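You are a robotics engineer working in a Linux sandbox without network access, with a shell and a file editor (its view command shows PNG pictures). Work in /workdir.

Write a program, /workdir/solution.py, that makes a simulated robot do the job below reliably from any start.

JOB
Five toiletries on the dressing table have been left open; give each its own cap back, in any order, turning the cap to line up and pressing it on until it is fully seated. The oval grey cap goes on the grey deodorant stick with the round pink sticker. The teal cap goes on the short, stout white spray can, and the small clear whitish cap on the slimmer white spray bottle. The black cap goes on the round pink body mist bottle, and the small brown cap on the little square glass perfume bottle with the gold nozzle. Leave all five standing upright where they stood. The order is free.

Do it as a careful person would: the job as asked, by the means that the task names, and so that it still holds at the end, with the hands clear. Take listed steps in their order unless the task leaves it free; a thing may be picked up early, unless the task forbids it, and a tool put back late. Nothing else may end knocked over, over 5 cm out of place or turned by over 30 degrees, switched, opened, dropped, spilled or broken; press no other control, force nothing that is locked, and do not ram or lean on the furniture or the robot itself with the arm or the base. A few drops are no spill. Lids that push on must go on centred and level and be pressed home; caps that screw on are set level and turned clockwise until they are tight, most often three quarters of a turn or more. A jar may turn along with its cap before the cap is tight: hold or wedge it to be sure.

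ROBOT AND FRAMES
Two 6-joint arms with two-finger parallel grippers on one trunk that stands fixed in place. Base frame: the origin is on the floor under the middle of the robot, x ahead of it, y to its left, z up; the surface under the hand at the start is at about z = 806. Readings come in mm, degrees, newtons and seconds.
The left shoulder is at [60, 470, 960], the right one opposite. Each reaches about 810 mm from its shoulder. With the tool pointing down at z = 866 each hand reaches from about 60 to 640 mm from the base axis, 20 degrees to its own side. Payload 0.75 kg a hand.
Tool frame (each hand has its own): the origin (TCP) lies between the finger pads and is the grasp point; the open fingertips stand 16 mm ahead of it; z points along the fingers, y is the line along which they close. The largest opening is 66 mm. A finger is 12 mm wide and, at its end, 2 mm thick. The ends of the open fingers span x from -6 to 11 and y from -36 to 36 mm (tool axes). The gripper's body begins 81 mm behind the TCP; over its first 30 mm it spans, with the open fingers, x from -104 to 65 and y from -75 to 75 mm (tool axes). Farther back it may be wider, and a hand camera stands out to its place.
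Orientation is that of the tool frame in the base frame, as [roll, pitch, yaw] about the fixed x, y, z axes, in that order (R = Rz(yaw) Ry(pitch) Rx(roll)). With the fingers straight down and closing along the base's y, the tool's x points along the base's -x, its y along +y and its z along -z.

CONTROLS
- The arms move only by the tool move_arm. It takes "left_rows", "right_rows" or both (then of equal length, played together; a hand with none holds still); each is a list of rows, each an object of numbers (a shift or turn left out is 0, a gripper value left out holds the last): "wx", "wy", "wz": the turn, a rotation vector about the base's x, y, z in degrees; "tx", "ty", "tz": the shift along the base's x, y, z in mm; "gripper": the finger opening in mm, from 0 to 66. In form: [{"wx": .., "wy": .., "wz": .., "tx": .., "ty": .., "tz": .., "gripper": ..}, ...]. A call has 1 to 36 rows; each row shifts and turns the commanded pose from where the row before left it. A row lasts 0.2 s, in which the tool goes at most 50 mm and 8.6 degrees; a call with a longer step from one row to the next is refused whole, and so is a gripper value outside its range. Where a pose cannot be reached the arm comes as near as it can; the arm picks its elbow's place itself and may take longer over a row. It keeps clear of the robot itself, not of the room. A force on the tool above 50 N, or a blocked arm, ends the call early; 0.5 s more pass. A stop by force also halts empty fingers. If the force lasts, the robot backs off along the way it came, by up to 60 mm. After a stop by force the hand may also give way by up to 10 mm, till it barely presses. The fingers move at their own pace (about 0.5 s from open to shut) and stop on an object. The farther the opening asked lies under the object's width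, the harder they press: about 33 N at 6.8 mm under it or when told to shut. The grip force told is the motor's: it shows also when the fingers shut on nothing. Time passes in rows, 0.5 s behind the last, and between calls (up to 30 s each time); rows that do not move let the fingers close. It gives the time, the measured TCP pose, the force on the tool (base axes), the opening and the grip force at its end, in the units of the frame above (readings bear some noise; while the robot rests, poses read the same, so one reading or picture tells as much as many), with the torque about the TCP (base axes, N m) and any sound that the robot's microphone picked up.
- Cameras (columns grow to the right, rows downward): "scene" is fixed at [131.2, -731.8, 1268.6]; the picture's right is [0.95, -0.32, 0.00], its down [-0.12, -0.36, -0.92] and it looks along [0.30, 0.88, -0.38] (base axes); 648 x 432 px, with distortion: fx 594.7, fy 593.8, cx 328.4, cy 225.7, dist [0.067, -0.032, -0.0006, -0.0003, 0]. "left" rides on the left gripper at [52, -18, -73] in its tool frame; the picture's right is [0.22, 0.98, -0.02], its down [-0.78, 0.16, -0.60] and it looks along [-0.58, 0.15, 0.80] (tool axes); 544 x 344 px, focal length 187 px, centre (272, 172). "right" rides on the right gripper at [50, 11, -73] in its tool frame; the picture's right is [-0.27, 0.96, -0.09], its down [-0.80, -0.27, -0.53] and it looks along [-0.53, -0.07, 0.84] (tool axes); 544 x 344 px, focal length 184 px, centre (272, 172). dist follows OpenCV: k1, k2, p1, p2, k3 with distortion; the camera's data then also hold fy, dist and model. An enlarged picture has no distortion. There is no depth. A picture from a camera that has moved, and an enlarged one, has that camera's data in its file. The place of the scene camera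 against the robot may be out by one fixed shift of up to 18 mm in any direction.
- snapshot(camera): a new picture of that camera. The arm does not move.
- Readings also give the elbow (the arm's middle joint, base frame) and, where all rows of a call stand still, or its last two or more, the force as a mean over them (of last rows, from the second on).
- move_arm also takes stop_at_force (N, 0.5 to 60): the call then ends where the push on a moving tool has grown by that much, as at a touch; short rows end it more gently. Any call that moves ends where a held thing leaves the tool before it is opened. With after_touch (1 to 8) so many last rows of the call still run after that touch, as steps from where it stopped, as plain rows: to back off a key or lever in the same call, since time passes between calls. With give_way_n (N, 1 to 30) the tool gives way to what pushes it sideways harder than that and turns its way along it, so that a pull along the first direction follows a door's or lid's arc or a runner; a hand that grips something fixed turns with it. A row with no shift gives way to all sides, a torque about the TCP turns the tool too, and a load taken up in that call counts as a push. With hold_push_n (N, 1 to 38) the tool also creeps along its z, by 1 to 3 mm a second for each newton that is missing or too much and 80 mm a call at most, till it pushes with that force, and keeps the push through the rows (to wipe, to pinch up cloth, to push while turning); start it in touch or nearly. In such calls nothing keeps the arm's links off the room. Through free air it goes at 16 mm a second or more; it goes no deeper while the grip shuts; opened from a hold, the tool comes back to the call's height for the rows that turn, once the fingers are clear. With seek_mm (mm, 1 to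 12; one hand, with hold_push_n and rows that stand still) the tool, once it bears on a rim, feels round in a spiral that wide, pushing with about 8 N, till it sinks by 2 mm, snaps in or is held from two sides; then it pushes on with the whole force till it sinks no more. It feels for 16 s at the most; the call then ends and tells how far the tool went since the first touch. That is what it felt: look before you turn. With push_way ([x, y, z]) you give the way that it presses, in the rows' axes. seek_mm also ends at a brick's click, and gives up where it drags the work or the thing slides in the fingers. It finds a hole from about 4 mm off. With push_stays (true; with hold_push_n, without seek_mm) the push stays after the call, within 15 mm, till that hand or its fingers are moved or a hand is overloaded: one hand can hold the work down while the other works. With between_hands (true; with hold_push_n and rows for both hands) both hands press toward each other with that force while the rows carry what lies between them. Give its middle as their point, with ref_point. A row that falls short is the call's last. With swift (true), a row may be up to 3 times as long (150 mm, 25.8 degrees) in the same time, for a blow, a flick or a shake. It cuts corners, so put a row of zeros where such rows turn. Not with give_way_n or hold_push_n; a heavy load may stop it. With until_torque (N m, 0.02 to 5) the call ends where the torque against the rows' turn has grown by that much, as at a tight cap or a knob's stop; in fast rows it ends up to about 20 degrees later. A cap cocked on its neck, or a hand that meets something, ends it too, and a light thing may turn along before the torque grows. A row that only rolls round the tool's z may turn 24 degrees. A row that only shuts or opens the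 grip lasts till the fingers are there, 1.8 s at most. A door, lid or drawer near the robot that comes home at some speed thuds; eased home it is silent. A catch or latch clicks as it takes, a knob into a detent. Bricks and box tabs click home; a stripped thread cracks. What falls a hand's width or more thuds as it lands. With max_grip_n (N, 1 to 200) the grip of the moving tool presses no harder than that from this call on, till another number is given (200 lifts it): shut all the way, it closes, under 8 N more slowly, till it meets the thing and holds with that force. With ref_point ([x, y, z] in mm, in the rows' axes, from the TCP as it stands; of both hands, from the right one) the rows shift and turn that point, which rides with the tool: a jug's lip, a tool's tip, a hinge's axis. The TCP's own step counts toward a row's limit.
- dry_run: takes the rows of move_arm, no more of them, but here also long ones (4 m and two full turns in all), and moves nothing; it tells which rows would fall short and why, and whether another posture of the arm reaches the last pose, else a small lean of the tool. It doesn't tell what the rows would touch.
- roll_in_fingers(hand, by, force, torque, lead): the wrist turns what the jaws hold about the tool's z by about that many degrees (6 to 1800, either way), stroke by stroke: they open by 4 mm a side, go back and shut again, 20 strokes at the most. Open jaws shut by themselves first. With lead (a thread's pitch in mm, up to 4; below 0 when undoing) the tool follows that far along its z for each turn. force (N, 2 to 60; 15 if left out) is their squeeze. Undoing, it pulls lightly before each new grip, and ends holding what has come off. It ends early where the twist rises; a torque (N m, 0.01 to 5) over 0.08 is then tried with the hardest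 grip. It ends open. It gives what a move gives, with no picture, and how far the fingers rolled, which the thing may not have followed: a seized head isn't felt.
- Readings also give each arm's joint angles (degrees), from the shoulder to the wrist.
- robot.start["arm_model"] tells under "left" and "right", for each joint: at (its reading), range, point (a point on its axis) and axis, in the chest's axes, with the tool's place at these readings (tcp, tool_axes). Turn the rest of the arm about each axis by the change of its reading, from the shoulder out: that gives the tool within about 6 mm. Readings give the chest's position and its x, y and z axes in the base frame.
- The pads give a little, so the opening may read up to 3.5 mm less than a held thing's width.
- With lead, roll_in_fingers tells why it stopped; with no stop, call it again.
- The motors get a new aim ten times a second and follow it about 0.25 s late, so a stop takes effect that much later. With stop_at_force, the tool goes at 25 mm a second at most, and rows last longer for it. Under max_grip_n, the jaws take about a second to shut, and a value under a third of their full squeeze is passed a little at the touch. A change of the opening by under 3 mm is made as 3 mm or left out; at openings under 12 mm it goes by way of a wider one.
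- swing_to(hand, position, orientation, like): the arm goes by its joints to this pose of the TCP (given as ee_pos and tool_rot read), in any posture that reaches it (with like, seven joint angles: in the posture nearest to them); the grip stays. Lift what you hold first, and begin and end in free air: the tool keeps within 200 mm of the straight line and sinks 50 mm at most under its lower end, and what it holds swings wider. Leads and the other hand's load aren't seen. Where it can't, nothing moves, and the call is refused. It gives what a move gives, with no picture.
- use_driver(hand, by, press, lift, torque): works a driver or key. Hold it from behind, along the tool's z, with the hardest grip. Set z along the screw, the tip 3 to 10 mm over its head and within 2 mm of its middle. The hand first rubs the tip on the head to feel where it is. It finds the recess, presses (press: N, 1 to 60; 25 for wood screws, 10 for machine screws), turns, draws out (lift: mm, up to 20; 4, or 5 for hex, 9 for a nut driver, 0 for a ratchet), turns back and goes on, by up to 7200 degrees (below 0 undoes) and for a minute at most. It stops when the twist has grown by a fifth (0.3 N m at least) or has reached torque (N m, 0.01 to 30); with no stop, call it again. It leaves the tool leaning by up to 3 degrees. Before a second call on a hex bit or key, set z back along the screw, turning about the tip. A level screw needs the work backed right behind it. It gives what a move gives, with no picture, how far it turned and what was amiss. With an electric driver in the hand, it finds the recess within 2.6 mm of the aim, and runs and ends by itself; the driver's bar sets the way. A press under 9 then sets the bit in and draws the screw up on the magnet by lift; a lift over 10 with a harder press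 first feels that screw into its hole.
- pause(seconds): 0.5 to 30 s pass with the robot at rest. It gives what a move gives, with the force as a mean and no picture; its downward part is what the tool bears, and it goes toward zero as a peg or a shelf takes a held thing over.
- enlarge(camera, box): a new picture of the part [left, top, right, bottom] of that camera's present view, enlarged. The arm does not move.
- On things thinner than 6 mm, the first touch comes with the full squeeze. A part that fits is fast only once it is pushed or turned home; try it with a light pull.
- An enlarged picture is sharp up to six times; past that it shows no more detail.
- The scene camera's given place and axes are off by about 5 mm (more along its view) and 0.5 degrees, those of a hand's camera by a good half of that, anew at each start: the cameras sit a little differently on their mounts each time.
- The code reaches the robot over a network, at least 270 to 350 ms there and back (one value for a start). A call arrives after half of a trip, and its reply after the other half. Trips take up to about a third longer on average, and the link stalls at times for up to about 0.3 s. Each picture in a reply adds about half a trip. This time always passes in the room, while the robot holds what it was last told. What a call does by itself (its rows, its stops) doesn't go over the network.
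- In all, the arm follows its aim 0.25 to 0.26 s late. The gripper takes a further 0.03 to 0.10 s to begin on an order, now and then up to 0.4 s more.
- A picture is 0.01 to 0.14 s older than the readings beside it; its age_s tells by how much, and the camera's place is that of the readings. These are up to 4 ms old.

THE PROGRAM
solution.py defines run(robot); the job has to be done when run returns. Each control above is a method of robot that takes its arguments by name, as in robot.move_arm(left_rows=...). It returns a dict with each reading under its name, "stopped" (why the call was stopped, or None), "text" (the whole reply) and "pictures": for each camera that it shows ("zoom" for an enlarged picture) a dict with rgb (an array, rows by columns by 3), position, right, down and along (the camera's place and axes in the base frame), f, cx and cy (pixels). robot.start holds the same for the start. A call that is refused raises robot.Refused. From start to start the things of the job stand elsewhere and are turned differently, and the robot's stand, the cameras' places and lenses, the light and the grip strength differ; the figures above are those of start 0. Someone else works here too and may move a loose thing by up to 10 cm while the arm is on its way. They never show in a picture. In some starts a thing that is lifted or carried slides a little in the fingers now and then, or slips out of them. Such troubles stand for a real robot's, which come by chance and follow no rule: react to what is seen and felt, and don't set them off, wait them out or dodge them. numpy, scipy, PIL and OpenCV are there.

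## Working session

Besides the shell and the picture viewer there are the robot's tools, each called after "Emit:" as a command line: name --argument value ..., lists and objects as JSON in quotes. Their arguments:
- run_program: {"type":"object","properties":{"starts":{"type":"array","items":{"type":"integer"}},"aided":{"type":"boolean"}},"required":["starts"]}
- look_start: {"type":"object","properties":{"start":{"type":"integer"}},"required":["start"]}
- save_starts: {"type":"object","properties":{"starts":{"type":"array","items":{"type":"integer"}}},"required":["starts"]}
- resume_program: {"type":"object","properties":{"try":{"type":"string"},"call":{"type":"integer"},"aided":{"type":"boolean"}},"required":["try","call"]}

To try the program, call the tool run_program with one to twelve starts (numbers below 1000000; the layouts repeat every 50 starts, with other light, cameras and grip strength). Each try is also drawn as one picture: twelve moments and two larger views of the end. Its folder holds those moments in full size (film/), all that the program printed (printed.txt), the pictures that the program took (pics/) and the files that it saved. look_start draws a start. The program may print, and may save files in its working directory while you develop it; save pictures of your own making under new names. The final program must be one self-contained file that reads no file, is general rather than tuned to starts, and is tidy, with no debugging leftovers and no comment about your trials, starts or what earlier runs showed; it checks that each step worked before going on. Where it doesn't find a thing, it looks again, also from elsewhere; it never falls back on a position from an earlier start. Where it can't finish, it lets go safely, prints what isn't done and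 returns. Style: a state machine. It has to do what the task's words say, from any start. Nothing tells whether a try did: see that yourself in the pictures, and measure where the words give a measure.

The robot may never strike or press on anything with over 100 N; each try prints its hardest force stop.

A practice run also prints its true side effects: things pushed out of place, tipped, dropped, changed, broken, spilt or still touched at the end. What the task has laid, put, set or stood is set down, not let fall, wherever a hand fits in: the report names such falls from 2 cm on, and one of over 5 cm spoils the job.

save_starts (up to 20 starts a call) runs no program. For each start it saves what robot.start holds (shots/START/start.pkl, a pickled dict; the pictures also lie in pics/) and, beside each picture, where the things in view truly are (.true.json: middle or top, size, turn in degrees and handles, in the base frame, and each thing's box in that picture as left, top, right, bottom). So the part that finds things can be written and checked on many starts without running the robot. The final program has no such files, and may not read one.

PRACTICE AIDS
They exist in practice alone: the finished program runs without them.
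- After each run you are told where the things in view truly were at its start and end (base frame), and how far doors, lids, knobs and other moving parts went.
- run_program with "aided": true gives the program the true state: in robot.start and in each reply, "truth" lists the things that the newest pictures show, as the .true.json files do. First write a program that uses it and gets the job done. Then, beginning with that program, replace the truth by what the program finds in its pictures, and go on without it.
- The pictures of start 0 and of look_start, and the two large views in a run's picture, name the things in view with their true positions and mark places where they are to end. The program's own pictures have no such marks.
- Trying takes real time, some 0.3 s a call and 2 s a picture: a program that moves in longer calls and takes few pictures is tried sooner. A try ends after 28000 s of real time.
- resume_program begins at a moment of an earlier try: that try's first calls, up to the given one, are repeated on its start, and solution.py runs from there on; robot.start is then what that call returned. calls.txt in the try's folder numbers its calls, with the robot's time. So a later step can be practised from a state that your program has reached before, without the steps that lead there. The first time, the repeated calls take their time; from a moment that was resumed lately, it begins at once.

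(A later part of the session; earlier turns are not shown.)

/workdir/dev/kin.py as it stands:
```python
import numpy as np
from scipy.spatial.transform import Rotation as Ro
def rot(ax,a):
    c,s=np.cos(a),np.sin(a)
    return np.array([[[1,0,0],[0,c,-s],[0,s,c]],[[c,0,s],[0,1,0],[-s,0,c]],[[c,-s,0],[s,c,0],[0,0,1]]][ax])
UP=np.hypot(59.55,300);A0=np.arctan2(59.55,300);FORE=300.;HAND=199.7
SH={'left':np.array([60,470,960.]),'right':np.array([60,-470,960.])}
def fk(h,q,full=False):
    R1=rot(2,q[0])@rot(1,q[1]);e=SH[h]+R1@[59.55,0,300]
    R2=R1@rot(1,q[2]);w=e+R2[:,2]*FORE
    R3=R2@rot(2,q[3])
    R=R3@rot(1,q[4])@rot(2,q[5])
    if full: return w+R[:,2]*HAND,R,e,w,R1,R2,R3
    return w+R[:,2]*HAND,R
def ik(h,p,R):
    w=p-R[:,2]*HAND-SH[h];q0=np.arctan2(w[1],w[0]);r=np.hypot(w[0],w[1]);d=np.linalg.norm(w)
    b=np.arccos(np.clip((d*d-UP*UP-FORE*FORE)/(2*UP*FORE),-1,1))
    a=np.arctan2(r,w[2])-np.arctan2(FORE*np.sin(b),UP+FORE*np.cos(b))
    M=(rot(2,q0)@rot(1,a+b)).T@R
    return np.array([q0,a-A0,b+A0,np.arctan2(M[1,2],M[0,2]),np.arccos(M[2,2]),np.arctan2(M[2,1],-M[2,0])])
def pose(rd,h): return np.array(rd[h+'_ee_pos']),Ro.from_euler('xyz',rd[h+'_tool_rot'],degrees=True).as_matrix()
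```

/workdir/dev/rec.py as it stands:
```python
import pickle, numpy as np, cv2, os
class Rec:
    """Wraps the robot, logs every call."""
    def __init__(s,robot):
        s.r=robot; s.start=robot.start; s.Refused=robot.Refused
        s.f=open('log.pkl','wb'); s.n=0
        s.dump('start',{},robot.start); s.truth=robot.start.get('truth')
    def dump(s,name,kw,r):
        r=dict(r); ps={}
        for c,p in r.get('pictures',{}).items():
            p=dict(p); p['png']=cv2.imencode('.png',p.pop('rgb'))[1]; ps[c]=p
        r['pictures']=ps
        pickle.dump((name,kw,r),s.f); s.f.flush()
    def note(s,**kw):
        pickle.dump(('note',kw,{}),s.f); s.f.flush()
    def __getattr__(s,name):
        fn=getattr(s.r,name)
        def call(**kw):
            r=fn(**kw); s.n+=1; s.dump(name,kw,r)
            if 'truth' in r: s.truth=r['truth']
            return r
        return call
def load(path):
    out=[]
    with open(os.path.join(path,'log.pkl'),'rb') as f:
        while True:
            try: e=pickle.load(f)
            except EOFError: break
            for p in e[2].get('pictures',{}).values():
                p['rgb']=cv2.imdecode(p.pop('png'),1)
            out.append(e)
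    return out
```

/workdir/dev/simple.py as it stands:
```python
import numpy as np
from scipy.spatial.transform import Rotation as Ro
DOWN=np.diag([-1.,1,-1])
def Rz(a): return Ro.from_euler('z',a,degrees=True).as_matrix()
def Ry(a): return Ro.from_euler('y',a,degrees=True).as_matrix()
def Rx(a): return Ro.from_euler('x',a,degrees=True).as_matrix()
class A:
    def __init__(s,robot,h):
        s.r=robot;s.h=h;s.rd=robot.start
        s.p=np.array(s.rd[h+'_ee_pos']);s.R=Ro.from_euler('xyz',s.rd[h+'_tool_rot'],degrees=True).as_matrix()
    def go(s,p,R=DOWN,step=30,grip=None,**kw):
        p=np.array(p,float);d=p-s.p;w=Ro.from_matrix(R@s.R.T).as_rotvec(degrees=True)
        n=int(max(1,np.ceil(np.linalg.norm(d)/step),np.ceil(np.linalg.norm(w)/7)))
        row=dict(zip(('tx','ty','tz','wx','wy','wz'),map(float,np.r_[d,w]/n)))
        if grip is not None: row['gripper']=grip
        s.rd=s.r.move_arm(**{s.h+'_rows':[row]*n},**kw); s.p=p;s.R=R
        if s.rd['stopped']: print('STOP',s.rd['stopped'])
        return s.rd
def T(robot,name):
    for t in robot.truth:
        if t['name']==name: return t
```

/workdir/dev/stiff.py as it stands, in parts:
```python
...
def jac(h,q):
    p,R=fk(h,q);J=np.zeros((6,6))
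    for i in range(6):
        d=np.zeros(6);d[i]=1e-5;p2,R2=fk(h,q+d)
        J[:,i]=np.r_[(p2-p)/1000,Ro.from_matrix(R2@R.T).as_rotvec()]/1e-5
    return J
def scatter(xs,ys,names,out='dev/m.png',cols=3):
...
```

View /workdir/dev/m.png

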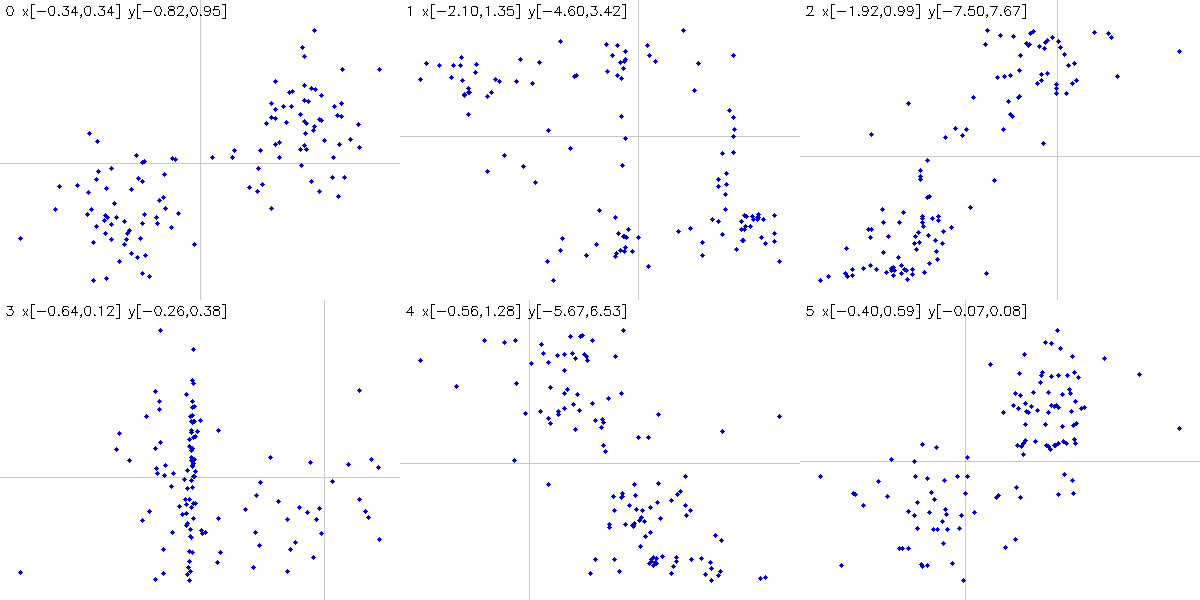

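```bash
cd /workdir; cat > dev/stiff2.py <<'E'
from stiff import *
L=load('runs/005_start5');h='right'
p,R=pose(L[0][2],h);E=[];W=[];Js=[];Q=[]
for n,kw,r in L[1:]:
    for w in kw['right_rows']:
        p=p+[w.get(k,0) for k in('tx','ty','tz')];R=Ro.from_rotvec([w.get(k,0) for k in('wx','wy','wz')],degrees=True).as_matrix()@R
    q=ik(h,*pose(r,h));E.append(ik(h,p,R)-q);W.append(np.r_[r[h+'_force'],r[h+'_moment']]);Js.append(jac(h,q));Q.append(q)
E=np.array(E);W=np.array(W);Js=np.array(Js);Q=np.array(Q)
Qj=np.radians([np.array(r[h+'_joint angles'])[[0,1,3,4,5,6]] for n,kw,r in L[1:]])
print('ik vs joints',np.degrees(Q-Qj).mean(0),np.degrees(Q-Qj).std(0))
E=E+Q-Qj
for name,M in (('pinv3x6',np.linalg.pinv(Js[:,:3].transpose(0,2,1))),('full',np.linalg.inv(Js.transpose(0,2,1))[:,:3])):
    A=np.concatenate([M*E[:,None,:],M],2).reshape(-1,12)
    x=np.linalg.lstsq(A,-W[:,:3].ravel(),rcond=None)[0];print(name,x,(A@x+W[:,:3].ravel()).reshape(-1,3).std(0))
T=-np.einsum('nij,ni->nj',Js[:,:3],W[:,:3])
scatter(np.degrees(E.T),T.T,range(6))
print(np.degrees(E[:63:2]))
E
python3 dev/stiff2.py
cat > solution.py <<'E'
import numpy as np, sys
sys.path.insert(0,'/workdir/dev')
from rec import Rec
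from simple import *
np.set_printoptions(precision=1,suppress=True,linewidth=200)
def run(robot):
    robot=Rec(robot)
    z0=T(robot,'pink body mist')['foot_top_z'][0]
    a=A(robot,'left')
    def pr(r,tag=''): print(tag,(a.p-[0,0,z0]).round(1),np.array(r['left_ee_pos'])-[0,0,z0],r['left_tool_rot'],r['left_force'],r['left_moment'],r['left_joint angles'],r['stopped'] or '')
    for tilt in (0,30):
        R=Ry(-tilt)@DOWN
        a.go([400,400,z0+200],R,grip=0); a.go([400,400,z0+50],R)
        for z in list(range(42,-32,-4))+[-10,10,30,50]:
            r=a.go([400,400,z0+z],R);pr(r);robot.snapshot(camera='left')
            if r['stopped']: return
        a.go([400,400,z0+30],R)
        r=robot.move_arm(left_rows=[{}]*15,hold_push_n=25,push_way=[0,0,-1]) if 0 else robot.move_arm(left_rows=[dict(tz=0)]*15,hold_push_n=25)
        pr(r,'hold');print([l for l in r['text'].split('\n') if not l.startswith(('left_','right_','chest'))])
        pr(robot.pause(seconds=1),'pause')
        a.p=np.array(r['left_ee_pos'])
        pr(a.go(a.p+[0,0,60],R),'up')
E
```

```text
ik vs joints [ 0.01 -0.02  0.04 -0.06 -0.05  0.05] [0.03 0.05 0.08 0.04 0.06 0.04]
pinv3x6 [ 160.5   144.78 1098.49  589.34  606.7    -0.    -33.44   -2.14   16.5    88.74   -7.75    0.  ] [6.03 6.01 4.03]
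full [  91.74  105.08  168.21 -553.07 -155.02   12.57  -24.71    2.04    4.09  -13.02    3.37   24.8 ] [5.63 5.28 3.5 ]
[[-0.18  1.29 -1.49 -0.27  0.62 -0.18]
 [-0.18  1.09 -1.29 -0.27  0.62 -0.08]
 [-0.09  1.12 -1.32 -0.37  0.73  0.1 ]
 [-0.11  0.96 -1.2  -0.38  0.65 -0.02]
 [-0.12  1.03 -1.11 -0.38  0.6  -0.03]
 [ 0.29  0.16 -0.3  -0.38  0.35  0.28]
 [ 0.21 -0.58 -0.02 -0.37  0.13  0.3 ]
 [ 0.22 -1.31 -0.19 -0.37  0.12  0.32]
 [ 0.25 -1.42 -0.5  -0.36  0.44  0.34]
 [ 0.27 -1.41 -0.24 -0.36  0.17  0.37]
 [-0.05 -0.72 -1.4  -0.36  0.64  0.04]
 [-0.18 -0.01 -1.09 -0.37  0.62 -0.08]
 [ 0.24  0.72 -1.33 -0.36  0.53  0.34]
 [ 0.35  0.97 -1.11 -0.36  0.56  0.35]
 [ 0.26  1.04 -1.23 -0.35  0.61  0.26]
 [-0.05  0.17  0.09 -0.36  0.16 -0.05]
 [-0.16 -0.68 -0.13 -0.36  0.23 -0.06]
 [-0.18 -1.41 -0.09 -0.37  0.22 -0.08]
 [-0.2  -1.62 -0.19 -0.37  0.23 -0.  ]
 [-0.12 -1.62 -0.03 -0.38  0.16 -0.02]
 [ 0.2  -0.92 -0.89 -0.37  0.43  0.3 ]
 [ 0.22 -0.21 -1.29 -0.37  0.62  0.32]
 [ 0.22 -0.21 -1.07 -0.37  0.49  0.32]
 [ 0.22 -0.19 -0.86 -0.37  0.47  0.32]
 [ 0.22 -0.15 -0.88 -0.37  0.46  0.32]
 [ 0.22 -0.19 -0.06 -0.37 -0.13  0.32]
 [ 0.12 -0.21  0.13 -0.37  0.09  0.22]
 [ 0.12 -0.21 -0.19 -0.37  0.22  0.22]
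 [ 0.12 -0.2  -0.44 -0.37  0.26  0.22]
 [ 0.12 -0.18 -0.22 -0.37  0.12  0.22]
 [ 0.12 -0.2  -0.94 -0.37  0.46  0.22]
 [ 0.12 -0.21 -1.29 -0.37  0.72  0.22]]
```

Emit:
run_program --starts '[5]' --aided true

```text
start 5: the program ran to its end; ended at 24 s after 30 calls; force stops 1, the hardest at 69 N; side effects: none; picture: runs/007_start5/film.png
truly, at the start (base frame, mm): deodorant stick middle [555.0, 173.0, 835.0], turned -86.0 degrees; dry shampoo can middle [434.0, 196.0, 831.0], turned 124.0 degrees; small face mist middle [453.0, 66.0, 834.0], turned 58.0 degrees; pink body mist middle [453.0, -131.0, 836.0], turned -74.0 degrees; square perfume bottle middle [343.0, -257.0, 823.0], turned -165.0 degrees; dry shampoo can spray button middle [434.0, 196.0, 884.0], slid to -0.0 (shut 0.0, open 4.0); pink body mist spray button middle [453.0, -131.0, 893.0], slid to -0.0 (shut 0.0, open 4.0); square perfume bottle spray button middle [343.0, -257.0, 868.0], slid to -0.0 (shut 0.0, open 4.0); deodorant stick cap middle [352.0, 284.0, 804.0], turned -45.0 degrees; square perfume bottle cap middle [383.0, -148.0, 802.0], turned -86.0 degrees; round perfume bottle cap middle [646.0, 312.0, 1003.0], turned -82.0 degrees; pink body mist cap middle [390.0, -46.0, 804.0], turned -70.0 degrees; dry shampoo can cap middle [381.0, 170.0, 806.0], turned -62.0 degrees; lilac liner brush middle [607.0, 330.0, 894.0], turned -171.0 degrees; small face mist spray button middle [453.0, 66.0, 890.0], slid to -0.0 (shut 0.0, open 4.0); round perfume bottle middle [646.0, 312.0, 942.0], turned -82.0 degrees
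truly, at the end (base frame, mm): dry shampoo can middle [434.0, 196.0, 831.0], turned 124.0 degrees; small face mist middle [453.0, 66.0, 834.0], turned 58.0 degrees; pink body mist middle [453.0, -131.0, 836.0], turned -74.0 degrees; square perfume bottle middle [343.0, -257.0, 823.0], turned -165.0 degrees; deodorant stick cap middle [352.0, 284.0, 804.0], turned -45.0 degrees; pink body mist spray button middle [453.0, -131.0, 893.0], slid to -0.0 (shut 0.0, open 4.0); square perfume bottle spray button middle [343.0, -257.0, 868.0], slid to -0.0 (shut 0.0, open 4.0); dry shampoo can spray button middle [434.0, 196.0, 884.0], slid to -0.0 (shut 0.0, open 4.0); square perfume bottle cap middle [383.0, -148.0, 802.0], turned -86.0 degrees; dry shampoo can cap middle [381.0, 170.0, 806.0], turned -62.0 degrees; pink body mist cap middle [390.0, -46.0, 804.0], turned -70.0 degrees; lilac liner brush middle [607.0, 330.0, 894.0], turned -171.0 degrees; small face mist spray button middle [453.0, 66.0, 890.0], slid to -0.0 (shut 0.0, open 4.0); left small drawer middle [671.0, 353.0, 830.0], slid to 0.0 (shut 0.0, open 147.0); small face mist cap middle [367.0, 63.0, 803.0], turned -83.0 degrees; nail polish bottle middle [642.0, 213.0, 811.0], turned -133.0 degrees
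truly, parts that move: dry shampoo can spray button slides from 0 (shut) to 4 (open) mm: -0 at the start, -0 to -0 on the way, -0 at the end; pink body mist spray button slides from 0 (shut) to 4 (open) mm: -0 at the start, -0 to -0 on the way, -0 at the end; square perfume bottle spray button slides from 0 (shut) to 4 (open) mm: -0 at the start, -0 to -0 on the way, -0 at the end; small face mist spray button slides from 0 (shut) to 4 (open) mm: -0 at the start, -0 to -0 on the way, -0 at the end; speaker play button slides from 0 (shut) to 2 (open) mm: -0 at the start, -0 to -0 on the way, -0 at the end; speaker power button slides from 0 (shut) to 2 (open) mm: -0 at the start, -0 to -0 on the way, -0 at the end; left small drawer slides from 0 (shut) to 147 (open) mm: 0 at the start, 0 to 0 on the way, 0 at the end
 [400. 400.  42.] [401.3 401.   50.8] [-179.6, 0.9, 179.9] [3.4, -1.5, 7.0] [0.14, 0.36, -0.05] [11.3, 12.6, 0.0, 119.8, 0.3, 46.7, 11.0] 
 [400. 400.  38.] [401.6 400.9  46.8] [-179.6, 0.8, 179.9] [3.2, -0.9, 6.1] [0.15, 0.33, -0.09] [11.3, 13.2, 0.0, 119.9, 0.3, 46.0, 11.0] 
 [400. 400.  34.] [401.5 400.8  42. ] [-179.6, 0.8, 179.9] [3.1, -0.1, 7.0] [0.14, 0.36, -0.08] [11.3, 13.8, 0.0, 120.2, 0.3, 45.2, 11.0] 
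 [400. 400.  30.] [400.9 401.   38.4] [-179.6, 0.9, 179.9] [3.6, -1.0, 6.4] [0.13, 0.42, -0.1] [11.3, 14.2, 0.0, 120.5, 0.3, 44.4, 11.0] 
 [400. 400.  26.] [400.9 401.   33.7] [-179.6, 0.8, 179.9] [3.0, -1.3, 7.0] [0.18, 0.4, -0.03] [11.3, 14.9, 0.0, 120.6, 0.3, 43.6, 11.0] 
 [400. 400.  22.] [401.2 401.   29.7] [-179.6, 0.8, 179.9] [4.4, -1.3, 5.9] [0.14, 0.36, -0.06] [11.3, 15.5, 0.0, 120.8, 0.3, 42.9, 11.0] 
 [400. 400.  18.] [401.4 400.9  26.5] [-179.6, 0.8, 179.9] [3.6, -1.9, 6.4] [0.14, 0.38, -0.03] [11.3, 16.0, 0.0, 120.8, 0.3, 42.3, 11.0] 
 [400. 400.  14.] [400.7 401.1  22.5] [-179.6, 0.9, 179.9] [3.3, -0.3, 6.6] [0.11, 0.39, -0.09] [11.3, 16.5, 0.0, 121.1, 0.3, 41.5, 11.0] 
 [400. 400.  10.] [401.  401.   18.6] [-179.6, 0.8, 179.9] [3.6, -1.8, 7.0] [0.11, 0.41, -0.02] [11.3, 17.1, 0.0, 121.2, 0.3, 40.9, 11.0] 
 [400. 400.   6.] [400.5 401.   16.3] [-179.6, 0.9, -180.0] [3.2, -0.1, 12.2] [0.07, 0.5, 0.04] [11.3, 17.4, 0.0, 121.4, 0.3, 40.4, 11.0] 
 [400. 400.   2.] [400.7 401.1  16.1] [-179.6, 1.0, 180.0] [1.4, 0.5, 24.9] [0.1, 0.76, 0.04] [11.3, 17.4, 0.0, 121.4, 0.3, 40.2, 10.9] 
 [400. 400.  -2.] [400.9 401.2  15.9] [-179.6, 1.1, 180.0] [-5.7, 1.9, 35.9] [0.13, 0.96, 0.03] [11.3, 17.4, 0.0, 121.5, 0.3, 40.0, 10.9] 
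 [400. 400.  -6.] [401.1 401.5  15.9] [-179.6, 1.3, 179.9] [-6.6, 3.5, 48.2] [0.16, 1.2, 0.06] [11.3, 17.3, 0.0, 121.6, 0.3, 39.7, 11.0] 
STOP stopped in row 1 (left hand): the force on the tool passed its limit at 69 N (the readings are from after the stop); the commanded pose is now the measured one
 [400. 400. -10.] [401.1 402.7  16.4] [-179.6, 1.5, 179.8] [-1.2, 2.5, 4.8] [0.09, 0.35, -0.11] [11.1, 17.1, 0.0, 121.8, 0.1, 39.6, 10.8] stopped in row 1 (left hand): the force on the tool passed its limit at 69 N (the readings are from after the stop); the commanded pose is now the measured one
```

```bash
cd /workdir; cat runs/007_start5/printed.txt | sed 's/, /,/g; s/  */ /g'
```

```text
 [400. 400. 42.] [401.3 401. 50.8] [-179.6,0.9,179.9] [3.4,-1.5,7.0] [0.14,0.36,-0.05] [11.3,12.6,0.0,119.8,0.3,46.7,11.0] 
 [400. 400. 38.] [401.6 400.9 46.8] [-179.6,0.8,179.9] [3.2,-0.9,6.1] [0.15,0.33,-0.09] [11.3,13.2,0.0,119.9,0.3,46.0,11.0] 
 [400. 400. 34.] [401.5 400.8 42. ] [-179.6,0.8,179.9] [3.1,-0.1,7.0] [0.14,0.36,-0.08] [11.3,13.8,0.0,120.2,0.3,45.2,11.0] 
 [400. 400. 30.] [400.9 401. 38.4] [-179.6,0.9,179.9] [3.6,-1.0,6.4] [0.13,0.42,-0.1] [11.3,14.2,0.0,120.5,0.3,44.4,11.0] 
 [400. 400. 26.] [400.9 401. 33.7] [-179.6,0.8,179.9] [3.0,-1.3,7.0] [0.18,0.4,-0.03] [11.3,14.9,0.0,120.6,0.3,43.6,11.0] 
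 [400. 400. 22.] [401.2 401. 29.7] [-179.6,0.8,179.9] [4.4,-1.3,5.9] [0.14,0.36,-0.06] [11.3,15.5,0.0,120.8,0.3,42.9,11.0] 
 [400. 400. 18.] [401.4 400.9 26.5] [-179.6,0.8,179.9] [3.6,-1.9,6.4] [0.14,0.38,-0.03] [11.3,16.0,0.0,120.8,0.3,42.3,11.0] 
 [400. 400. 14.] [400.7 401.1 22.5] [-179.6,0.9,179.9] [3.3,-0.3,6.6] [0.11,0.39,-0.09] [11.3,16.5,0.0,121.1,0.3,41.5,11.0] 
 [400. 400. 10.] [401. 401. 18.6] [-179.6,0.8,179.9] [3.6,-1.8,7.0] [0.11,0.41,-0.02] [11.3,17.1,0.0,121.2,0.3,40.9,11.0] 
 [400. 400. 6.] [400.5 401. 16.3] [-179.6,0.9,-180.0] [3.2,-0.1,12.2] [0.07,0.5,0.04] [11.3,17.4,0.0,121.4,0.3,40.4,11.0] 
 [400. 400. 2.] [400.7 401.1 16.1] [-179.6,1.0,180.0] [1.4,0.5,24.9] [0.1,0.76,0.04] [11.3,17.4,0.0,121.4,0.3,40.2,10.9] 
 [400. 400. -2.] [400.9 401.2 15.9] [-179.6,1.1,180.0] [-5.7,1.9,35.9] [0.13,0.96,0.03] [11.3,17.4,0.0,121.5,0.3,40.0,10.9] 
 [400. 400. -6.] [401.1 401.5 15.9] [-179.6,1.3,179.9] [-6.6,3.5,48.2] [0.16,1.2,0.06] [11.3,17.3,0.0,121.6,0.3,39.7,11.0] 
STOP stopped in row 1 (left hand): the force on the tool passed its limit at 69 N (the readings are from after the stop); the commanded pose is now the measured one
 [400. 400. -10.] [401.1 402.7 16.4] [-179.6,1.5,179.8] [-1.2,2.5,4.8] [0.09,0.35,-0.11] [11.1,17.1,0.0,121.8,0.1,39.6,10.8] stopped in row 1 (left hand): the force on the tool passed its limit at 69 N (the readings are from after the stop); the commanded pose is now the measured one
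```

```bash
cd /workdir; cat > solution.py <<'E'
import numpy as np, sys
sys.path.insert(0,'/workdir/dev')
from rec import Rec
from simple import *
np.set_printoptions(precision=1,suppress=True,linewidth=200)
def run(robot):
    robot=Rec(robot)
    sys.stdout=open('out.txt','w',1)
    z0=T(robot,'pink body mist')['foot_top_z'][0]
    a=A(robot,'left');b=A(robot,'right');b.go([300,-300,z0+290])
    def pr(r,tag=''): print(tag,(a.p-[0,0,z0]).round(1)[2],np.array(r['left_ee_pos'])-[0,0,z0],r['left_tool_rot'],r['left_force'],r['stopped'] or '')
    for tilt in (0,30):
        R=Ry(-tilt)@DOWN
        a.go([440,80,z0+200],R,grip=0); a.go([470,65,z0+50],R)
        for z in range(30,-50,-5):
            r=a.go([470,65,z0+z],R);pr(r);robot.snapshot(camera='left')
            if r['stopped']: return
            if r['left_force'][2]>32: break
        pr(a.go([470,65,z0+40],R));pr(a.go([470,65,z0+25],R))
        r=robot.move_arm(left_rows=[dict(tz=0)]*15,hold_push_n=25,push_way=[0,0,-1])
        pr(r,'hold');print([l for l in r['text'].split('\n') if not l.startswith(('left_','right_','chest'))])
        pr(robot.pause(seconds=1),'pause')
        pr(a.go(a.p+[0,0,30],R),'up')
        r=robot.move_arm(left_rows=[dict(tz=-2)]*30,stop_at_force=12)
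        pr(r,'touch');print([l for l in r['text'].split('\n') if not l.startswith(('left_','right_','chest'))])
        a.p=np.array(r['left_ee_pos']);a.R=Ro.from_euler('xyz',r['left_tool_rot'],degrees=True).as_matrix()
        pr(a.go(a.p+[0,0,60],R),'up')
E
```

```text
(no output)
```

Emit:
run_program --starts '[4]' --aided true

```text
start 4: the program ran to its end; ended at 20 s after 21 calls; force stops 1, the hardest at 50 N; side effects: none; picture: runs/008_start4/film.png
truly, at the start (base frame, mm): deodorant stick middle [364.0, 179.0, 772.0], turned -111.0 degrees; dry shampoo can middle [474.0, 179.0, 767.0], turned 18.0 degrees; small face mist middle [460.0, -55.0, 770.0], turned -70.0 degrees; pink body mist middle [410.0, -130.0, 772.0], turned -143.0 degrees; square perfume bottle middle [472.0, -255.0, 760.0], turned 92.0 degrees; pink body mist spray button middle [410.0, -130.0, 826.0], slid to -0.0 (shut 0.0, open 4.0); small face mist spray button middle [460.0, -55.0, 823.0], slid to -0.0 (shut 0.0, open 4.0); setting spray cap middle [551.0, -243.0, 924.0], turned -133.0 degrees; square perfume bottle cap middle [293.0, -117.0, 740.0], turned -99.0 degrees; square perfume bottle spray button middle [472.0, -255.0, 802.0], slid to -0.0 (shut 0.0, open 4.0); pink body mist cap middle [305.0, -38.0, 742.0], turned -126.0 degrees; setting spray middle [551.0, -243.0, 869.0], turned -133.0 degrees; powder jar lid middle [569.0, -180.0, 846.0], turned -73.0 degrees; roll-on cap middle [534.0, -80.0, 807.0], turned -146.0 degrees; green mousse can cap middle [564.0, 142.0, 927.0], turned -135.0 degrees; deodorant spray button middle [586.0, -62.0, 898.0], slid to -0.0 (shut 0.0, open 3.0)
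truly, at the end (base frame, mm): deodorant stick middle [364.0, 179.0, 772.0], turned -111.0 degrees; dry shampoo can middle [474.0, 179.0, 767.0], turned 18.0 degrees; small face mist middle [460.0, -55.0, 770.0], turned -70.0 degrees; pink body mist middle [410.0, -130.0, 772.0], turned -143.0 degrees; square perfume bottle middle [472.0, -255.0, 760.0], turned 92.0 degrees; dry shampoo can spray button middle [474.0, 179.0, 817.0], slid to -0.0 (shut 0.0, open 4.0); green mousse can middle [564.0, 142.0, 822.0], turned -135.0 degrees; hair mask jar middle [620.0, 78.0, 758.0], turned -112.0 degrees; small face mist cap middle [308.0, 73.0, 741.0], turned -82.0 degrees; hair mask lid middle [620.0, 78.0, 788.0], turned -112.0 degrees; roll-on deodorant middle [534.0, -80.0, 771.0], turned -146.0 degrees; roll-on cap middle [534.0, -80.0, 807.0], turned -146.0 degrees; sun cream bottle middle [631.0, -10.0, 769.0], turned -121.0 degrees; white deodorant can middle [586.0, -62.0, 806.0], turned -127.0 degrees; sun cream cap middle [631.0, -10.0, 812.0], turned -121.0 degrees; dry shampoo can cap middle [304.0, 174.0, 743.0], turned -50.0 degrees
truly, parts that move: pink body mist spray button slides from 0 (shut) to 4 (open) mm: -0 at the start, -0 to -0 on the way, -0 at the end; small face mist spray button slides from 0 (shut) to 4 (open) mm: -0 at the start, -0 to -0 on the way, -0 at the end; square perfume bottle spray button slides from 0 (shut) to 4 (open) mm: -0 at the start, -0 to -0 on the way, -0 at the end; deodorant spray button slides from 0 (shut) to 3 (open) mm: -0 at the start, -0 to -0 on the way, -0 at the end; curler handle turns from 0 (shut) to 15 (open) degrees: -0 at the start, -0 to -0 on the way, -0 at the end; dry shampoo can spray button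 slides from 0 (shut) to 4 (open) mm: -0 at the start, -0 to -0 on the way, -0 at the end; lotion pump slides from 0 (shut) to 9 (open) mm: -0 at the start, -0 to -0 on the way, -0 at the end
```

```bash
cd /workdir; cat runs/008_start4/out.txt | sed 's/, /,/g; s/  */ /g'
```

```text
 30.0 [466.3 67.7 32.1] [-179.8,0.2,-179.9] [-2.7,1.8,5.6] 
 25.0 [466.7 68.2 27. ] [-179.8,0.2,-179.9] [-3.4,1.6,4.8] 
 20.0 [467. 67.8 23. ] [-179.7,0.3,-179.9] [3.6,-4.1,4.6] 
 15.0 [467. 67.9 17.3] [-179.7,0.3,-179.9] [2.6,-2.4,4.4] 
 10.0 [467. 67.9 16.2] [-179.6,0.4,-179.9] [-4.3,3.9,9.0] 
 5.0 [467.1 67.8 16.1] [-179.6,0.4,-179.9] [-3.5,4.5,13.9] 
 0.0 [467.2 67.8 16. ] [-179.6,0.4,-179.9] [-10.9,12.3,20.2] 
 -5.0 [467.3 67.7 16. ] [-179.6,0.4,-179.9] [-18.8,19.4,26.3] 
STOP stopped in row 1 (left hand): the force on the tool passed its limit at 50 N (the readings are from after the stop); the commanded pose is now the measured one
 -10.0 [467.1 67.9 16.2] [-179.7,0.4,-179.9] [0.2,-1.0,3.2] stopped in row 1 (left hand): the force on the tool passed its limit at 50 N (the readings are from after the stop); the commanded pose is now the measured one
```

```bash
cd /workdir
cat > dev/stiff3.py <<'E'
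from stiff import *
def get(path,h):
    L=load(path)
    p,R=pose(L[0][2],h);E=[];W=[];Js=[];Q=[]
    for n,kw,r in L[1:]:
        if h+'_rows' not in kw: continue
        if r['stopped']: break
        for w in kw[h+'_rows']:
            p=p+[w.get(k,0) for k in('tx','ty','tz')];R=Ro.from_rotvec([w.get(k,0) for k in('wx','wy','wz')],degrees=True).as_matrix()@R
        q=ik(h,*pose(r,h));E.append(ik(h,p,R)-q);W.append(np.r_[r[h+'_force'],r[h+'_moment']]);Js.append(jac(h,q));Q.append(q)
    return map(np.array,(E,W,Js,Q))
for path,h,sl in (('runs/007_start5','left',slice(-7,None)),('runs/008_start4','left',slice(-7,None)),('runs/005_start5','right',slice(7,27))):
    E,W,J,Q=get(path,h)
    for e,w,j in list(zip(E,W,J))[sl]: print(np.degrees(e),-j.T@w,w)
    print(J[-1][:3])
E
python3 dev/stiff3.py | sed 's/  */ /g'
```

```text
[-0.33 1.49 -0.14 0.35 -0.48 -0.69] [ 0.43 2.4 2.57 0.1 0.4 -0.03] [ 3.6 -1.9 6.4 0.14 0.38 -0.03]
[-0.33 1.64 -0.41 0.33 -0.27 -0.67] [-0.04 2.39 2.34 -0.13 0.28 -0.09] [ 3.3 -0.3 6.6 0.11 0.39 -0.09]
[-0.33 1.58 -0.28 0.36 -0.44 -0.71] [ 0.39 2.61 2.64 0.11 0.37 -0.02] [ 3.6 -1.8 7. 0.11 0.41 -0.02]
[-0.3 1.95 -0.44 0.33 -0.55 -0.56] [-0.23 4.23 3.29 -0.01 0.17 0.04] [ 3.2 -0.1 12.2 0.07 0.5 0.04]
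[-0.31 2.56 -0.41 0.3 -1.09 -0.55] [-0.31 8.09 4.79 -0.02 -0.42 0.04] [ 1.4 0.5 24.9 0.1 0.76 0.04]
[-0.32 3.17 -0.38 0.27 -1.64 -0.54] [-0.29 10.58 3.72 -0.02 -2.01 0.03] [-5.7 1.9 35.9 0.13 0.96 0.03]
[-0.36 3.87 -0.44 0.22 -2.07 -0.63] [-0.8 14.44 5.47 -0.16 -2.41 0.06] [-6.6 3.5 48.2 0.16 1.2 0.06]
[[ 0.07 -0.15 -0.42 0.02 -0.2 0. ]
 [ 0.34 0.03 0.08 0.13 0.04 0. ]
 [ 0. -0.35 -0.2 -0. -0. 0. ]]
[ 0. 1.82 -3.3 0. 1.76 0.1 ] [ 0.72 1.59 -0.15 0.15 -1.13 -0. ] [-3.4 1.6 4.8 0.36 0.24 0. ]
[ 0.01 1.93 -3.32 0. 1.82 0.11] [ 0.25 3.36 2.55 -0.01 0.68 -0.03] [ 3.6 -4.1 4.6 0.35 0.24 -0.03]
[ 0. 1.88 -3.37 0. 1.92 0.1 ] [-0.07 2.89 1.93 -0.09 0.32 -0. ] [ 2.6 -2.4 4.4 0.33 0.23 0. ]
[ 0. 2.45 -3.75 0. 1.86 0.1 ] [ 0.1 3.43 0.27 0.08 -1.59 0.04] [-4.3 3.9 9. 0.3 0.34 0.04]
[ 0. 2.97 -3.81 0. 1.41 0.1 ] [-0.43 6.1 1.53 -0.15 -1.72 0.01] [-3.5 4.5 13.9 0.45 0.43 0.01]
[-0. 3.52 -3.94 0. 0.99 0.09] [-0.61 7.27 -0.13 -0.18 -3.95 -0.01] [-10.9 12.3 20.2 0.48 0.53 -0.01]
[-0. 4.07 -4.06 0. 0.55 0.09] [-0.34 8.3 -1.86 -0.09 -6.21 0. ] [-18.8 19.4 26.3 0.6 0.63 0. ]
[[ 0.4 -0.16 -0.22 0.13 -0.14 0. ]
 [ 0.41 0.15 0.22 0.13 0.14 0. ]
 [ 0. -0.57 -0.28 -0. -0. 0. ]]
[-0.07 0.98 -1.17 -0.29 0.76 0.02] [-0.32 -2.74 -6.85 -0.03 -4.76 -0.03] [-18.7 -17.4 -7.4 0.16 -0.3 -0.03]
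[-0.14 0.99 -1.08 -0.29 0.65 -0.16] [-0.41 -2.98 -7.04 -0.09 -4.86 -0.03] [-19.2 -17.6 -7.9 0.18 -0.28 -0.03]
[ 0.16 0.54 -0.43 -0.36 0.39 0.15] [0.29 1.47 1.63 0.22 0.61 0.04] [ 3.4 2.4 3.5 -0.21 0.08 0.04]
[ 0.25 0.16 -0.39 -0.28 0.37 0.25] [0.04 2.41 3.34 0.04 1.75 0.01] [ 6.8 6.5 5.4 -0.1 0.06 0.01]
[ 0.23 -0.25 0.12 -0.35 0.06 0.23] [0.48 2.61 4.44 0.19 2.53 0.03] [11.1 9.5 6.5 -0.25 0.25 0.03]
[ 0.22 -0.59 -0.08 -0.35 0.18 0.22] [0.24 1.96 5.03 0.09 3.44 0.07] [13.9 12.9 5.2 -0.21 0.24 0.07]
[ 0.21 -1.02 -0.3 -0.27 0.18 0.23] [0.53 1.7 6.13 0.18 4.57 0.04] [18.3 16.6 4.7 -0.2 0.25 0.04]
[ 0.17 -1.37 -0.14 -0.28 0.1 0.2 ] [0.41 1.84 6.65 0.14 4.96 0.03] [19.4 18.2 4.9 -0.2 0.23 0.03]
[ 0.2 -1.63 0.01 -0.28 0.07 0.23] [0.21 1.53 6.97 0.07 5.36 0.01] [20.7 20.2 4.4 -0.26 0.27 0.01]
[ 0.23 -1.41 -0.58 -0.28 0.44 0.25] [0.31 1.42 6.8 0.08 5.22 0.01] [20.1 19.4 4. -0.2 0.25 0.01]
[ 0.24 -1.63 -0.1 -0.29 0.18 0.27] [0.17 0.72 6.53 0.02 5.34 0.02] [20.3 20.1 2.7 -0.21 0.27 0.02]
[ 0.27 -1.45 -0.25 -0.29 0.15 0.3 ] [0.66 1.27 6.83 0.21 5.28 0.01] [20.7 19.2 3.8 -0.19 0.25 0.01]
[ 0.11 -1.11 -0.82 -0.29 0.38 0.14] [-0.2 -0.97 1.68 -0.06 2.01 0.04] [ 7. 7.6 -1.6 -0.05 0.04 0.04]
[-0.08 -0.73 -1.41 -0.23 0.66 -0.06] [-0.43 -3.28 -3.22 -0.22 -0.97 -0.03] [-5.1 -3.9 -7.2 0.2 -0.14 -0.03]
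[-0.11 -0.4 -1.27 -0.29 0.54 -0.09] [-0.13 -3.47 -4.01 -0.07 -1.54 -0.02] [-7. -6.7 -7.9 0.25 -0.22 -0.02]
[-0.17 0. -1.15 -0.29 0.59 -0.06] [-0.43 -3.25 -5.26 -0.21 -2.82 -0.05] [-12. -10.8 -7.8 0.28 -0.23 -0.05]
[ 0.06 0.38 -1.13 -0.28 0.62 0.16] [ 0.05 -3.03 -5.67 -0.01 -3.36 0.01] [-13. -13.3 -7.5 0.26 -0.2 0.01]
[ 0.23 0.71 -1.28 -0.28 0.57 0.33] [-0.19 -2.65 -6.15 -0.07 -4.03 0.03] [-15.7 -15.4 -7. 0.25 -0.23 0.03]
[ 0.27 1.1 -1.32 -0.28 0.65 0.27] [-0.1 -2.67 -6.76 -0.11 -4.63 0.01] [-17.6 -17.6 -7.3 0.29 -0.17 0.01]
[ 0.3 1.03 -1.22 -0.27 0.62 0.3 ] [ 0.11 -2.58 -6.91 0.04 -4.88 -0.02] [-18.1 -18.7 -7.1 0.22 -0.21 -0.02]
[[-0.36 0.02 -0.13 -0.14 -0.15 0. ]
 [ 0.38 0.02 -0.12 0.15 -0.14 0. ]
 [ 0. -0.52 -0.3 0. 0. 0. ]]
```

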